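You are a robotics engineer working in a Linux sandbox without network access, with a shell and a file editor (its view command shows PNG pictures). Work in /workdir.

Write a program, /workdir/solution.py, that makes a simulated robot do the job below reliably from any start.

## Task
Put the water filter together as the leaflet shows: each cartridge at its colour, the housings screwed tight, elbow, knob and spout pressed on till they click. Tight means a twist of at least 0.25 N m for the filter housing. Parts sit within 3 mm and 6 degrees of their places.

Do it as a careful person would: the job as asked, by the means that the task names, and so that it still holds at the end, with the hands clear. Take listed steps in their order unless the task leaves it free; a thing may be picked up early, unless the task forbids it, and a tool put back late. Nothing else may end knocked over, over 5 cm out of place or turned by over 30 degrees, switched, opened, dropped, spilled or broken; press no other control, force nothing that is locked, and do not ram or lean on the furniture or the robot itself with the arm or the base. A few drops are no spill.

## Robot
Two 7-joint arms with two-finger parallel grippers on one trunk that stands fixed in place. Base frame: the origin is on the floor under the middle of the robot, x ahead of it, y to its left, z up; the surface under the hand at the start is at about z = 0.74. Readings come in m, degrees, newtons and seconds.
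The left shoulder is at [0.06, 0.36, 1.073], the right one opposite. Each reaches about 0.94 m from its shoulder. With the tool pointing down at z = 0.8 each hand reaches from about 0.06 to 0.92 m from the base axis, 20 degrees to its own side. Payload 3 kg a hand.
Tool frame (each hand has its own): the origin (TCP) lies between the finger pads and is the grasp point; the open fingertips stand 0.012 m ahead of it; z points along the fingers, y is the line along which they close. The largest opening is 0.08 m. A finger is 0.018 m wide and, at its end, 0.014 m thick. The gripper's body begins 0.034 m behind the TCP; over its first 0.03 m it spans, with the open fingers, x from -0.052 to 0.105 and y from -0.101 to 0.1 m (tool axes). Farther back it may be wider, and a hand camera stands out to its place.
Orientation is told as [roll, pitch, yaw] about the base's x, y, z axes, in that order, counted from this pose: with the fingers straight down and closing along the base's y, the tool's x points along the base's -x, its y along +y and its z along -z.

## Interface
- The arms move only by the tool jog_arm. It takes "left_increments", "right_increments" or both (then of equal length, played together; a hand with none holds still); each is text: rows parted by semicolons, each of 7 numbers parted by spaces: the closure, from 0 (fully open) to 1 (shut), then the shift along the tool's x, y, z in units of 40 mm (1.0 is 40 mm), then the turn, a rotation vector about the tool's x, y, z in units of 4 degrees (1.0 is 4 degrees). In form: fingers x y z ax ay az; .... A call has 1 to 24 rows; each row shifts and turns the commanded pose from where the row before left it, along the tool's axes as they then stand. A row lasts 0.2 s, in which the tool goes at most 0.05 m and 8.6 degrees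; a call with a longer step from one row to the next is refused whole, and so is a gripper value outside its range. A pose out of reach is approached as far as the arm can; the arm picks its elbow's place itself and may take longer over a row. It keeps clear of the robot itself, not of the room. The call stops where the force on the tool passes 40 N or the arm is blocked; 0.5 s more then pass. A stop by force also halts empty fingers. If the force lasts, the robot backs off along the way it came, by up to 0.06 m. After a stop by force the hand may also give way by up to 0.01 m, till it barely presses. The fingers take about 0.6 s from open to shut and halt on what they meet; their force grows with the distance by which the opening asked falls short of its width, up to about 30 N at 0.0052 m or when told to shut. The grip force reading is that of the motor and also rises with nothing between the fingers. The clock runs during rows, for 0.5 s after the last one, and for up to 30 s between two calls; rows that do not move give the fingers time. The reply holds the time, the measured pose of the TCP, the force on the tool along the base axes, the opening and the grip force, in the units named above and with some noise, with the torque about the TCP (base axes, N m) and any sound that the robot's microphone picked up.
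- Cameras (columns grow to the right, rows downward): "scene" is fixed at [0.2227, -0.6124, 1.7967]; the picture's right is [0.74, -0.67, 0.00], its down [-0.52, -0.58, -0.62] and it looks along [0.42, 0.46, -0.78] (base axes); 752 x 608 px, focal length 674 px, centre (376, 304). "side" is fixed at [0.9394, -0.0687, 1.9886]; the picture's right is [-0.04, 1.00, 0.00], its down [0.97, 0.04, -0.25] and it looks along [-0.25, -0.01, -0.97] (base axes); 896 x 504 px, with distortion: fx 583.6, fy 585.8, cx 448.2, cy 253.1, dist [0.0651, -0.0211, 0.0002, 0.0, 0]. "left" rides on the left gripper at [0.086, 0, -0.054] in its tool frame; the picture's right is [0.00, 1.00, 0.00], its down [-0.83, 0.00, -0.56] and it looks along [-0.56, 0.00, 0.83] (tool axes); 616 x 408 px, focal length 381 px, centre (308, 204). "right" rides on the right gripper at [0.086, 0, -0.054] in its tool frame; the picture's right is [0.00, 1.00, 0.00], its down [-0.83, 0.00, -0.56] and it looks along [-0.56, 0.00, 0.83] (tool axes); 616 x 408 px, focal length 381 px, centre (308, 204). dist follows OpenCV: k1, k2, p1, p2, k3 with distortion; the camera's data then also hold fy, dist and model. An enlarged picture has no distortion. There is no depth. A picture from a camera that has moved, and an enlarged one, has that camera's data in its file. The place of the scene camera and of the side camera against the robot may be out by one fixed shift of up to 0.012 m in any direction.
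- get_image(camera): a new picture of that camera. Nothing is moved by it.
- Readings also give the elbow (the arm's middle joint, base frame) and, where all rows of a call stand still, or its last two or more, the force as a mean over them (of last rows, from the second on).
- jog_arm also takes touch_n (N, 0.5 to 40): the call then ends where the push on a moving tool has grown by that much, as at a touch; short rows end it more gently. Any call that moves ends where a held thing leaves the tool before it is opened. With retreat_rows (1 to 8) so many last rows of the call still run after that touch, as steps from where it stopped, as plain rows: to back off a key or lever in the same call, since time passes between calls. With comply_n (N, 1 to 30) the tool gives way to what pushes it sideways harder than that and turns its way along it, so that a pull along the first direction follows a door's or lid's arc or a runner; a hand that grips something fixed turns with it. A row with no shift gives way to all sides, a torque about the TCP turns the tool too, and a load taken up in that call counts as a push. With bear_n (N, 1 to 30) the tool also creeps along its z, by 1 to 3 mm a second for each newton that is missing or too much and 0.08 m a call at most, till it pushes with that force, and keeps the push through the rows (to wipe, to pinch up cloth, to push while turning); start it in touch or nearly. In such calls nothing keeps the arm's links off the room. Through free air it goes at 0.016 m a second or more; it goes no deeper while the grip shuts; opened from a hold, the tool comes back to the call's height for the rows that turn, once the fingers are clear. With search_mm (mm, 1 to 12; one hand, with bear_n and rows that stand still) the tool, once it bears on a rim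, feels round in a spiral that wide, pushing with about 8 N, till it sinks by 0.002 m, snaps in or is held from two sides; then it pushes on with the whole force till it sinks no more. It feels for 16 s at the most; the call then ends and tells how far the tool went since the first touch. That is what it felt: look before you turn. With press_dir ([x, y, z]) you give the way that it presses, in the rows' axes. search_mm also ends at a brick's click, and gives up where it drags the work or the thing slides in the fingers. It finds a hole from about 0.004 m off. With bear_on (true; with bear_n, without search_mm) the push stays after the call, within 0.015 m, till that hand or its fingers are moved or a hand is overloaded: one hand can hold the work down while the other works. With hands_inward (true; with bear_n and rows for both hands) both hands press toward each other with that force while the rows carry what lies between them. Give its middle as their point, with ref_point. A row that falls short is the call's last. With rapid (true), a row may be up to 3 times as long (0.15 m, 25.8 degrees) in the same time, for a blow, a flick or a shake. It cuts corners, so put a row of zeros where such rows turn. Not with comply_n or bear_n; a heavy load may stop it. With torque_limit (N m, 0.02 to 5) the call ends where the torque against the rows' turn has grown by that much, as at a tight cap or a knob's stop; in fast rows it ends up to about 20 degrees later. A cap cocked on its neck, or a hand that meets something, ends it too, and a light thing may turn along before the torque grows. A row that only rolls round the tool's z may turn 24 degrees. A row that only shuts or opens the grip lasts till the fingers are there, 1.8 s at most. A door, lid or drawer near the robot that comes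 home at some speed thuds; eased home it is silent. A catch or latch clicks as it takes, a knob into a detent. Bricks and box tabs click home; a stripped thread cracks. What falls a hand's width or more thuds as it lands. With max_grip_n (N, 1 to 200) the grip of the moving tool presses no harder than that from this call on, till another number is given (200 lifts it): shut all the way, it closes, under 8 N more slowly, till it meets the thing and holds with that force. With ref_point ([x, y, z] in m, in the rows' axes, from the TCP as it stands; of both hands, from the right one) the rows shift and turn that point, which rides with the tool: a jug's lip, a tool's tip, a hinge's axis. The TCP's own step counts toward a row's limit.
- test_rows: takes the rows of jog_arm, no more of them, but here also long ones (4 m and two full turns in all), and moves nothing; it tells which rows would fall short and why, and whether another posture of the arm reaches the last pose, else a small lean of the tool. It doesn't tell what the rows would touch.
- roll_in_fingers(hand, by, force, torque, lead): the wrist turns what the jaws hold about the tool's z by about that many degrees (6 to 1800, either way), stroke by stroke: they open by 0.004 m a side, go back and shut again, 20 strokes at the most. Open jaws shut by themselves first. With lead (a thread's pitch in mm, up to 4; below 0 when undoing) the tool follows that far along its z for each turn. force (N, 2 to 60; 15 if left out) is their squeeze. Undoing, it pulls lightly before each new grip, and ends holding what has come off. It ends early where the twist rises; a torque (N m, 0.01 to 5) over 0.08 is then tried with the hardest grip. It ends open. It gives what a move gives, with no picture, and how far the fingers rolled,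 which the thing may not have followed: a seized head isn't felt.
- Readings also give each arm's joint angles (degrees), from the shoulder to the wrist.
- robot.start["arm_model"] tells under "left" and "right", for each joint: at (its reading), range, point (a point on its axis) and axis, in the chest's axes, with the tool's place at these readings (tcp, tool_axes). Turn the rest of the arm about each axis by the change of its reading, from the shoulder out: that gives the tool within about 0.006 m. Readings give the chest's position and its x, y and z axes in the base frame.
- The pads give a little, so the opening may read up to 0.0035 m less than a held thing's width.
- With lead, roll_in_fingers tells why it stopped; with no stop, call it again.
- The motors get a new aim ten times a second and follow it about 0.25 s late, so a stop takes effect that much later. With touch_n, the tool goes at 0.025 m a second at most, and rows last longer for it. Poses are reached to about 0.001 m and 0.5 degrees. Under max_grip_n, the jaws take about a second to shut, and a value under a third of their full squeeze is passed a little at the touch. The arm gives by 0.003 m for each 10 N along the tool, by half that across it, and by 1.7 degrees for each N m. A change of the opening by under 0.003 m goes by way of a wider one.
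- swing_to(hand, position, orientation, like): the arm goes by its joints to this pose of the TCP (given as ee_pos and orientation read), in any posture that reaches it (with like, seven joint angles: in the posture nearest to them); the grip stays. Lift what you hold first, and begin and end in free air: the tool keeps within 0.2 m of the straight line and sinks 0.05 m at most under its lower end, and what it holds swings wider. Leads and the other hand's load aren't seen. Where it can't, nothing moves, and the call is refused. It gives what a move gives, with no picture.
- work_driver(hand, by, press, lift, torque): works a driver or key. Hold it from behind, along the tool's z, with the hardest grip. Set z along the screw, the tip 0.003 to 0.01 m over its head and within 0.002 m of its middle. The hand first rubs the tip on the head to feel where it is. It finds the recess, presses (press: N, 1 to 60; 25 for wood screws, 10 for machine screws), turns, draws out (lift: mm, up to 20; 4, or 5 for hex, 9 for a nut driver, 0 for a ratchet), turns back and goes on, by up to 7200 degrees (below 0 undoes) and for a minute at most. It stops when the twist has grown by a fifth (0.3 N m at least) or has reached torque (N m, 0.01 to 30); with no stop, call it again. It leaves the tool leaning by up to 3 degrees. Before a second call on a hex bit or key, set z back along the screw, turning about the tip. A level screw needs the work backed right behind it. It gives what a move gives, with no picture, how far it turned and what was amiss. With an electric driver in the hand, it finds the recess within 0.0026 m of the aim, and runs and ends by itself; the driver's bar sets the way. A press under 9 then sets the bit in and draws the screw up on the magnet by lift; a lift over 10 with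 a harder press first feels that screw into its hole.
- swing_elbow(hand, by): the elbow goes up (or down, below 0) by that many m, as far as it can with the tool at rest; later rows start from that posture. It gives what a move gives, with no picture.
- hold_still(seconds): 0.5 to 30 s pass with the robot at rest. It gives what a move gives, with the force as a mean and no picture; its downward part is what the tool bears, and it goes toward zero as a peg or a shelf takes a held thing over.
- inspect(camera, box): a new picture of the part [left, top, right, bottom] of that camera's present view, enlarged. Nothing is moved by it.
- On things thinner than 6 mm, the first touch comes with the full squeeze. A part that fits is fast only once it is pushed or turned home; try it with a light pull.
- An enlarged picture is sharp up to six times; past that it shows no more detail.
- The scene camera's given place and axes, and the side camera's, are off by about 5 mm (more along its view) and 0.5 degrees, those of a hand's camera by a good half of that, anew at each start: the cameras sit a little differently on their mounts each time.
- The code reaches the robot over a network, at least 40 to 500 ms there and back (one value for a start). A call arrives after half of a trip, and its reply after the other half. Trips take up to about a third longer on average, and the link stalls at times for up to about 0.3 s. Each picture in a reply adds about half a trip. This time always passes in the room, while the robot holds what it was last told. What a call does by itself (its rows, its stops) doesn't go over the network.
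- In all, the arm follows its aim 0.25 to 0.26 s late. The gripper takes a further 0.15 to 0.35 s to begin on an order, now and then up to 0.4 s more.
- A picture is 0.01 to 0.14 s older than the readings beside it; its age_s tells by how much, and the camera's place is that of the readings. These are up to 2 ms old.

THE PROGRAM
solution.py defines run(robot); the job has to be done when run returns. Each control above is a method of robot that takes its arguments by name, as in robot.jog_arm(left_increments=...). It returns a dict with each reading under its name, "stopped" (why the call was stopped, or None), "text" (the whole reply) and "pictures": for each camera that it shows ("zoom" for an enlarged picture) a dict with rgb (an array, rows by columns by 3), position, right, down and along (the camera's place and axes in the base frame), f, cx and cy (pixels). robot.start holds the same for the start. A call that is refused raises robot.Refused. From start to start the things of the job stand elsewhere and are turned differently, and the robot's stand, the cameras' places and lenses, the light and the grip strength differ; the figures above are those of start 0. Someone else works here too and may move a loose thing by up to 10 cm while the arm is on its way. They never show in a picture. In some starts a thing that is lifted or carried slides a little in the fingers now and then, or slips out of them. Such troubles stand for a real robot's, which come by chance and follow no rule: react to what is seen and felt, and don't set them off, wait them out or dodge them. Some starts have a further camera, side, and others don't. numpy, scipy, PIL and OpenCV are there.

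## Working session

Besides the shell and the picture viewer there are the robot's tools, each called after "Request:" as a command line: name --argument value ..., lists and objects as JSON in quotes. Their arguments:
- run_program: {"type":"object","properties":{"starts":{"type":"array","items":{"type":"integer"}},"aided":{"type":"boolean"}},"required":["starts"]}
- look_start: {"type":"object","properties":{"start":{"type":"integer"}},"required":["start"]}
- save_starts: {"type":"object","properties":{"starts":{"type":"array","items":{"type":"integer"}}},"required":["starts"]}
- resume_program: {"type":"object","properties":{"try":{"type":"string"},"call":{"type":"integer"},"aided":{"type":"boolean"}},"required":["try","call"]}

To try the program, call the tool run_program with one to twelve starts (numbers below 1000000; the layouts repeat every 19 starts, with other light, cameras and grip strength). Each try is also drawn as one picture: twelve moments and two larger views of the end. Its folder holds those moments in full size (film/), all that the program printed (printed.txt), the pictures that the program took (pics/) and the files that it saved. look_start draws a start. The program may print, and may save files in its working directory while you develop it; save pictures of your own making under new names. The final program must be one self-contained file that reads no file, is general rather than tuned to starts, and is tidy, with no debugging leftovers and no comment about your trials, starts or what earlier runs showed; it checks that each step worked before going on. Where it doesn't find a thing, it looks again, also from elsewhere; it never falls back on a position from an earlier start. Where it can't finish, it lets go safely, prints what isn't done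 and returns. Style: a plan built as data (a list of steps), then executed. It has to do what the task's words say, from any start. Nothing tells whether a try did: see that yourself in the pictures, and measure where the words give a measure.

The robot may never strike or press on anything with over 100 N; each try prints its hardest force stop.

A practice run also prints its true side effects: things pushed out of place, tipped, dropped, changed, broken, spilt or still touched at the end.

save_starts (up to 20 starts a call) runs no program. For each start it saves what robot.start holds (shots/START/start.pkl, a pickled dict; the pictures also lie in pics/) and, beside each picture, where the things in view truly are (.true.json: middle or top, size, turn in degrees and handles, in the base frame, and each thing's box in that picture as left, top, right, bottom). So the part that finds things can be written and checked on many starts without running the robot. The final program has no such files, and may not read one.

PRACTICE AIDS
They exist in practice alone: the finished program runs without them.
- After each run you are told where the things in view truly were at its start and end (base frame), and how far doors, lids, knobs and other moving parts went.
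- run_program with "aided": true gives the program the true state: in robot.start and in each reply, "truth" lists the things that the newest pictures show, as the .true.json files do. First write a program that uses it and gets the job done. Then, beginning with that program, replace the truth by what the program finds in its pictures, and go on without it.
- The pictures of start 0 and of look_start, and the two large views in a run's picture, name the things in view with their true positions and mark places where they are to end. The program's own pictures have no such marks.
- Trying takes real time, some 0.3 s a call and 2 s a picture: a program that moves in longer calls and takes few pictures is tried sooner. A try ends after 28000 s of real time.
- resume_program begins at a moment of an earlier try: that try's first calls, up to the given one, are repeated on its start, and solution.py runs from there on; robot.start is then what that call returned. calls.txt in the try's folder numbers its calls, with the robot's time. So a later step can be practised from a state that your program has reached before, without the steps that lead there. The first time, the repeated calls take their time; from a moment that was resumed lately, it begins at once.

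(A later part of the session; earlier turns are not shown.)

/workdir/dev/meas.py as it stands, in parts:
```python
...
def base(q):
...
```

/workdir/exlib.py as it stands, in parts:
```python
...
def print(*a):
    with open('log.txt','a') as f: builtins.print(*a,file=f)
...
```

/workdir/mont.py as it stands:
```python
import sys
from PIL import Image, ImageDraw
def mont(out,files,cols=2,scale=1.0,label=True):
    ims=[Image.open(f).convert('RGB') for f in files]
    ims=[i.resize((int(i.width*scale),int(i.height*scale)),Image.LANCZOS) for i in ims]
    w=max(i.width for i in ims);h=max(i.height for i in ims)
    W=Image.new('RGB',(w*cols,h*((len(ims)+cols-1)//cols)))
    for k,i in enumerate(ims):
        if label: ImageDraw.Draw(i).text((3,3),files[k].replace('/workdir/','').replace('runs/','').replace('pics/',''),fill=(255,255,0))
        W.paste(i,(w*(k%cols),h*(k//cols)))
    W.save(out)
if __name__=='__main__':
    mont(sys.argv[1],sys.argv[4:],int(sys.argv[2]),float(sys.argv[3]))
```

View /workdir/view/r.png

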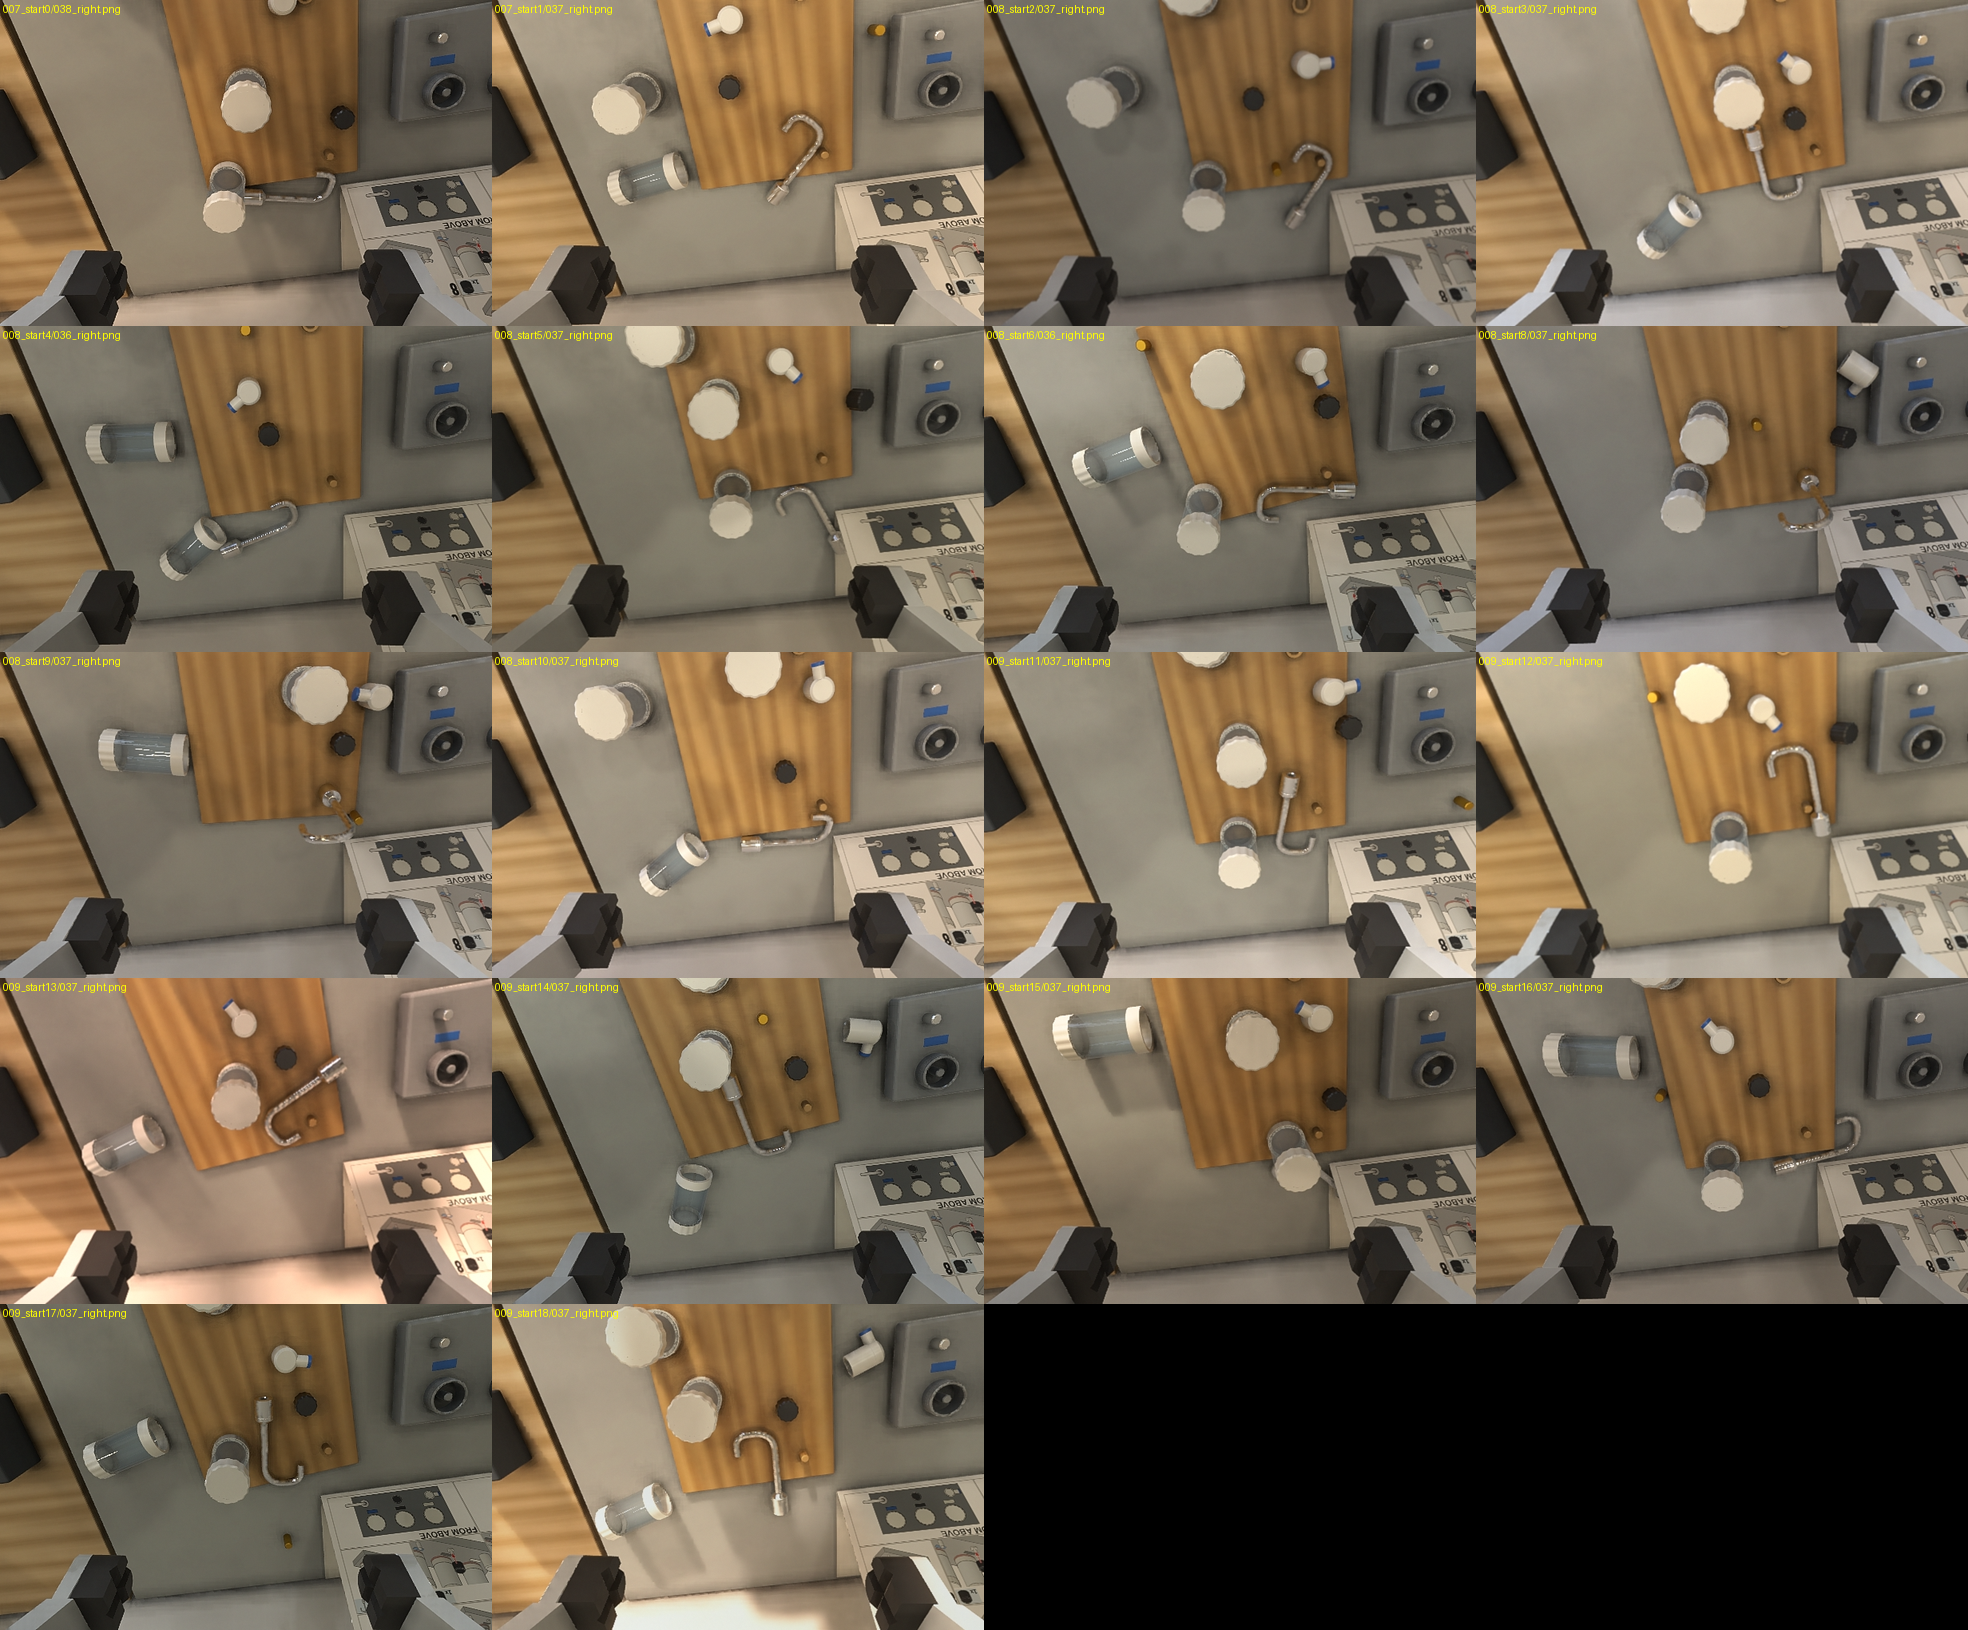

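```bash
cd /workdir; cat dev/meas.py dev/meas2.py | cut -c1-260; python - <<'E'
import pickle
print(pickle.load(open('/workdir/dev/base.pkl','rb')))
E
```

```text
import pickle,numpy as np,cv2
from scipy.spatial.transform import Rotation as Rot
from scipy.optimize import least_squares
from scipy.ndimage import map_coordinates
L=pickle.load(open('/workdir/runs/004_start12/log.pkl','rb'))
def unit(v): v=np.asarray(v,float); return v/np.linalg.norm(v,axis=-1,keepdims=True)
def cam(p,c=np.zeros(6)):
    R=np.stack([p['right'],p['down'],p['along']],1); U,_,V=np.linalg.svd(R); R=U@V
    return p['position']+R@c[:3]*1e-3, R@Rot.from_rotvec(np.radians(c[3:6])).as_matrix()
def proj(p,C,X):
    q=(X-C[0])@C[1]; return q[...,:2]/q[...,2:]*p['f']+[p['cx']+OFF,p['cy']+OFF]
OFF=-.5
def basis(a):
    u=unit(np.cross(a,[.3,.5,.81])); return u,np.cross(a,u)
def points(E,eye,n=40):
    P=[];T=[]
    for e in E:
        if e[0]=='c':
            _,c,a,r=e;u,v=basis(np.array(a,float));t=np.linspace(0,2*np.pi,n,endpoint=False)[:,None]
            P.append(c+r*(np.cos(t)*u+np.sin(t)*v));T.append(-np.sin(t)*u+np.cos(t)*v)
        elif e[0]=='l':
            _,a,b=e;t=np.linspace(.12,.88,n//4)[:,None];P.append(a+t*(b-a));T.append(np.tile(unit(b-a),(n//4,1)))
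        else:
            _,a,b,r=e;ax=unit(b-a);w=eye-a;w=w-ax*(w@ax);d=np.linalg.norm(w);w/=d;s=np.cross(ax,w);t=np.linspace(.12,.88,n//4)[:,None]
            for sg in(1,-1): P.append(a+t*(b-a)+r*(w*r/d+sg*s*np.sqrt(1-(r/d)**2)));T.append(np.tile(ax,(n//4,1)))
    return np.vstack(P),np.vstack(T)
def hidden(P,eye,S,eps=.3):
    h=np.zeros(len(P),bool)
    for a,b,r in S:
        ax=unit(b-a);Ln=np.linalg.norm(b-a);o=P-a;d=eye-P;oz=o@ax;dz=d@ax+1e-12;op=o-oz[:,None]*ax;dp=d-dz[:,None]*ax
        A=(dp*dp).sum(1);B=(op*dp).sum(1);D=B*B-A*((op*op).sum(1)-(r-eps*1e-3)**2);s=np.sqrt(np.maximum(D,0))
        t0=(eps*1e-3-oz)/dz;t1=(Ln-eps*1e-3-oz)/dz
        h|=(D>0)&(np.maximum(np.maximum((-B-s)/A,np.minimum(t0,t1)),0)<np.minimum((-B+s)/A,np.maximum(t0,t1)))
    return h
def search(p,uv,nn,rad):
    if 'sm' not in p: p['sm']=cv2.GaussianBlur(p['rgb'].astype('f4'),(0,0),1.0)
    k=np.arange(-int(rad*2+3),int(rad*2+3)+1)*1.; tt=nn[:,::-1]*[1,-1]
    pr=0
    for o in(-1.5,0,1.5):
        xy=(uv[:,None]+k[None,:,None]*nn[:,None]+o*tt[:,None]).astype('f4'); pr=pr+cv2.remap(p['sm'],xy[...,0],xy[...,1],cv2.INTER_LINEAR)/3
    g=np.linalg.norm(pr[:,2:]-pr[:,:-2],axis=2);k=k[1:-1]
    pk=np.zeros_like(g);pk[:,1:-1]=g[:,1:-1]*(g[:,1:-1]>=g[:,2:])*(g[:,1:-1]>=g[:,:-2])
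    i=np.clip(np.argmax(np.minimum(pk,60)*np.exp(-.5*(k/rad)**2),1),1,len(k)-2);j=np.arange(len(uv))
    a,b,c=g[j,i-1],g[j,i],g[j,i+1]
    return k[i]+np.clip(.5*(a-c)/np.minimum(a-2*b+c,-1e-6),-1,1),pk[j,i]
def fit(model,q0,free,views,cal,rads=(4,3,2,1.5,1,.7,.5,.4),fitcal=False,draw=None,prior=.02):
    q=dict(q0);cal=np.array(cal,float)
    for rad in rads:
        obs=[]
        E,S=model(q)
        for p in views:
            C=cam(p,cal);P,T=points(E,C[0]);uv=proj(p,C,P);t=unit(proj(p,C,P+T*1e-5)-uv);nn=t[:,::-1]*[1,-1];H,W=p['rgb'].shape[:2]
            ok=~hidden(P,C[0],S)&(uv>6).all(1)&(uv<[W-6,H-6]).all(1)
            if ok.sum()==0: continue
            sc=p['f']/np.median((P-C[0])@C[1][:,2])*1e-3
            d,g=search(p,uv[ok],nn[ok],max(rad*sc,1))
            obs.append((p,ok,uv[ok]+d[:,None]*nn[ok],nn[ok],np.clip((g-4)/20,0,1)**.5,sc))
        def res(x):
            qq=dict(q);qq.update(zip(free,x));c=x[len(free):] if fitcal else cal;E,_=model(qq);out=[]
            for p,ok,tg,nn,w,sc in obs:
                C=cam(p,c);out.append(((proj(p,C,points(E,C[0])[0][ok])-tg)*nn).sum(1)*w/sc)
            return np.concatenate(out+[prior*(x-x0)])
        x0=np.r_[[q[k] for k in free],cal if fitcal else []]
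        s=least_squares(res,x0,loss='cauchy',f_scale=rad*.4,max_nfev=6)
        q.update(zip(free,s.x));cal=s.x[len(free):] if fitcal else cal
    print({k:round(float(q[k]),2) for k in free},'cal',np.round(cal,2),'med',np.median(np.abs(s.fun)).round(3))
    if draw:
        ims=[]
        for p,ok,tg,nn,w,sc in obs:
            C=cam(p,cal);im=p['rgb'].copy();P=points(model(q)[0],C[0],120)[0]
            for u in proj(p,C,P[~hidden(P,C[0],model(q)[1])]): cv2.circle(im,(int(u[0]*8),int(u[1]*8)),6,(0,255,0),-1,shift=3)
            ims.append(im)
        draw.extend(ims)
    return q,cal
def sheet(ims,name,cols=3,s=1):
    ims=[i for i in ims if i is not None]
    ims=[cv2.resize(i,(int(616*s),int(408*s)),interpolation=cv2.INTER_AREA) for i in ims]
    while len(ims)%cols: ims.append(ims[0]*0)
    cv2.imwrite('/workdir/view/'+name,np.vstack([np.hstack(ims[i:i+cols]) for i in range(0,len(ims),cols)])[...,::-1])
class Bd:
    def __init__(s,q):
        s.R=Rot.from_euler('ZYZ',[q.get('yaw',0),q.get('tilt',0),q.get('spin',0)],degrees=True).as_matrix()@Rot.from_rotvec(np.radians([q.get('rx',0),q.get('ry',0),0])).as_matrix();s.t=np.array([q['x'],q['y'],q['z']]);s.E=[];s.S=[]
    def w(s,p): return (s.R@np.array(p,float)+s.t)*1e-3
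    def circ(s,c,r,a=(0,0,1)): s.E.append(('c',s.w(c),s.R@np.array(a,float),r*1e-3))
    def limb(s,a,b,r): s.E.append(('s',s.w(a),s.w(b),r*1e-3))
    def solid(s,a,b,r): s.S.append((s.w(a),s.w(b),r*1e-3))
    def cyl(s,a,b,r): s.limb(a,b,r);s.solid(a,b,r)
    def line(s,a,b): s.E.append(('l',s.w(a),s.w(b)))
    def out(s): return s.E,s.S
def base(q):
    b=Bd(q);h=q['h']
    for k in(-1,0,1):
        y=k*q['pitch'];x=q['lx'];w=q['lw'];d=q['ld'];c=[(x-d,y-w,h),(x+d,y-w,h),(x+d,y+w,h),(x-d,y+w,h)]
        for i in range(4): b.line(c[i],c[i-1])
        x=q['nx'];b.circ((x,y,q['nh']),q['nri']);b.circ((x,y,q['nh']),q['nro']);b.solid((x,y,h),(x,y,q['nh']),q['nro']);b.circ((x,y,q['sh']),q['sr']);b.limb((x,y,h),(x,y,q['nh']),q['nR'])
    x,y=q['px'],q['py'];b.circ((x,y,q['ph']),q['pri']);b.cyl((x,y,h),(x,y,q['ph']),q['pro']);b.circ((x,y,q['ph']-.5),q['pro']);b.circ((x,y,h),q['pro'])
    x,y=q['kx'],q['ky'];b.cyl((x,y,q['kd']),(x,y,q['kh']-1),q['kr']);b.circ((x,y,q['kh']),q['kr']-1);b.circ((x,y,q['kd']),q['kR']);b.circ((x,y,h),q['kR']);b.solid((x,y,h),(x,y,q['kd']),q['kR'])
    x,y=q['tx'],q['ty'];b.cyl((x,y,h),(x,y,q['th']-1),q['tr']);b.circ((x,y,q['th']),q['tr']-1);b.circ((x,y,h),q['tr'])
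    return b.out()
QB=dict(x=717,y=-22,z=740,yaw=0,h=30,pitch=86,lx=-10,lw=15,ld=6,nx=27,nh=50,nri=20,nro=22.5,nR=23,sh=52,sr=4.5,px=-40,py=100,ph=48,pri=7.3,pro=11,kx=-40,ky=0,kd=33,kh=52,kr=4,kR=9,tx=-40,ty=-100,th=52,tr=6)
if __name__=='__main__':
    V=[p for p in L[:15] if p['box'] is not None];D=[None]
    q,c=fit(base,QB,['x','y','z','nx','nh','px','ph','kx','tx','pitch'],V,np.zeros(6),fitcal=True,rads=(5,4,3,2,1.5))
    q,c=fit(base,q,[k for k in QB if k not in('h','lx')],V,c,fitcal=True,draw=D,rads=(2,1.5,1,.7,.5,.4))
    pickle.dump((q,c),open('base.pkl','wb'))
    sheet(D[:7],'m.png')
from meas import *
QB.update(h=34.1,pitch=85,lw=15,ld=5.5,nx=28,nh=53,nri=19.15,nro=22.45,nR=22.75,sh=52,ph=49,pri=7.4,kd=37.5,kh=54,th=56)
V=[p for p in L[:15] if p['box'] is not None]
q,cl=fit(base,QB,['x','y','z','yaw'],V,[-3.2,.8,-1.9,.19,.06,-.25],fitcal=True,rads=(1,.7,.5,.4,.4),prior=0)
q,cl=fit(base,q,['x','y','z','yaw','nh','nx','ph','px','kh','th','nri','nro','nR','pri'],V,cl,fitcal=True,rads=(.4,.4),prior=0)
R=[p for p in L if p['cam']=='right']
q2,cr=fit(base,QB,[],[p for p in R],np.zeros(6),fitcal=True,rads=(6,5,4,3,2,1.5,1,.7,.5),prior=.3)
pickle.dump((cl,cr),open('cal.pkl','wb'))
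({'x': np.float64(717.1575309569779), 'y': np.float64(-21.92689623559698), 'z': np.float64(744.2278838410857), 'yaw': np.float64(0.15388308733317513), 'h': 30, 'pitch': np.float64(85.34667958888954), 'lx': -10, 'lw': np.float64(15.146636978721068), 'ld': np.float64(5.600605598679819), 'nx': np.float64(28.100161588607637), 'nh': np.float64(48.86522059884241), 'nri': np.float64(19.20972588124752), 'nro': np.float64(22.52608323647824), 'nR': np.float64(22.859124840147427), 'sh': np.float64(47.876108675562655), 'sr': np.float64(4.559419014959377), 'px': np.float64(-40.178640314380715), 'py': np.float64(100.405300632354), 'ph': np.float64(45.110708665900624), 'pri': np.float64(7.446914075550007), 'pro': np.float64(11.004503580036015), 'kx': np.float64(-40.223795714656504), 'ky': np.float64(-0.07534496633941297), 'kd': np.float64(33.64323155154709), 'kh': np.float64(49.72566058323802), 'kr': np.float64(4.018429277469336), 'kR': np.float64(9.139928831171193), 'tx': np.float64(-40.13823858271523), 'ty': np.float64(-100.53170392162097), 'th': np.float64(51.72025755084351), 'tr': np.float64(6.017752520729537)}, array([-3.22408702,  0.80584243, -1.93793752,  0.19077708,  0.05841385,
       -0.25155016]))
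```

```bash
cd /workdir; cat dev/meas3.py | cut -c1-260; python mont.py view/l.png 4 0.8 $(for s in 0 1 2 8 10 13 17 18; do ls runs/00[789]_start$s/pics/*left.png | grep -v 000_ | sed -n 5,6p; done)
```

```text
from meas import *
cl,cr=pickle.load(open('cal.pkl','rb'))
LV=[p for p in L[15:] if p['cam']=='left' and p['box'] is not None];RV=[p for p in L if p['cam']=='right' and p['box'] is not None]
D=[None]
def cart(q):
    b=Bd(q);H=q['H'];r=q['r'];c=q['c']
    b.cyl((0,0,0),(0,0,c),r);b.cyl((0,0,H-c),(0,0,H),r);b.cyl((0,0,c),(0,0,H-c),q['rb'])
    b.circ((0,0,.5),r);b.circ((0,0,H-.5),r);b.circ((0,0,H),q['ri']);b.circ((0,0,H-c),r);b.circ((0,0,c),r)
    return b.out()
fit(cart,dict(x=759,y=479,z=740,H=95,r=18,c=6,rb=17.3,ri=6),['x','y','z','H','r','c','rb','ri'],[LV[0],LV[4]],cl,draw=D,rads=(2,1.5,1,.7,.5))
def ring(q):
    b=Bd(q);b.cyl((0,0,0),(0,0,q['H']),q['r']);b.circ((0,0,0),q['r']);b.circ((0,0,q['H']),q['r']);b.circ((0,0,q['H']),q['ri']);return b.out()
fit(ring,dict(x=607,y=215,z=758,H=5,r=28,ri=23.5),['x','y','z','H','r','ri'],[LV[3],LV[7]],cl,draw=D,rads=(2,1.5,1,.7,.5))
def elbow(q):
    b=Bd(q);H=q['H'];r=q['r'];z=q['zn'];n=q['n']
    b.cyl((0,0,0),(0,0,H-q['ch']),r);b.circ((0,0,0),r);b.circ((0,0,H-q['ch']),r);b.circ((0,0,H),q['rt'])
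    b.cyl((r,0,z),(n-q['nb'],0,z),q['rn']);b.cyl((n-q['nb'],0,z),(n,0,z),q['rB']);b.circ((n,0,z),q['rB'],(1,0,0));b.circ((n-q['nb'],0,z),q['rB'],(1,0,0))
    return b.out()
fit(elbow,dict(x=672.5,y=-307.5,z=748,yaw=35,H=43,r=15,ch=3,rt=12,zn=34,n=31,nb=4,rn=6.5,rB=7.3),['x','y','z','yaw','H','r','ch','rt','zn','n','nb','rn','rB'],RV[0::6],cr,draw=D,rads=(3,2,1.5,1,.7,.5),fitcal=True,prior=.3)
def spout(q):
    b=Bd(q);r=q['r'];R=q['R'];Z=q['Z'];W=q['W']
    b.cyl((0,0,0),(0,0,q['hs']),q['rs']);b.circ((0,0,0),q['rs']);b.circ((0,0,q['hs']),q['rs']);b.circ((0,0,q['hc']),r)
    a=np.radians([0,30,60,90]);P=[(0,0,q['hc']),(0,0,60),(0,0,90)]+[(R-R*np.cos(t),0,Z-R+R*np.sin(t)) for t in a]+[(W-R+R*np.sin(t),0,Z-R+R*np.cos(t)) for t in a]+[(W,0,q['ze'])]
    for u,v in zip(P,P[1:]): b.cyl(u,v,r)
    b.circ(P[-1],r)
    return b.out()
fit(spout,dict(x=876,y=-232,z=753,yaw=-173,tilt=86,spin=90,r=5,R=22,Z=142,W=56,ze=105,hs=28,rs=13,hc=35),['x','y','z','yaw','tilt','spin','r','R','Z','W','ze','hs','rs','hc'],RV[3::6],cr,draw=D,rads=(8,6,5,4,3,2,1.5,1,.7))
def hous(q):
    b=Bd(q);H=q['H'];r=q['r'];c=q['c'];d=q['d']
    b.cyl((0,0,0),(0,0,c),r);b.cyl((0,0,H-d),(0,0,H),q['rc']);b.limb((0,0,c),(0,0,H-d),q['rg'])
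    b.circ((0,0,0),r);b.circ((0,0,c),r);b.circ((0,0,c),q['ri']);b.circ((0,0,H-1),q['rc']);b.circ((0,0,H-d),q['rc'])
    return b.out()
fit(hous,dict(x=639,y=-373,z=748,H=108,r=27,c=18,d=20,rc=27.5,rg=26,ri=23),['x','y','z','H','r','c','d','rc','rg','ri'],RV[4::6]+RV[17:18],cr,draw=D,rads=(4,3,2,1.5,1,.7))
sheet(D[1:],'m.png',4,.8)
```

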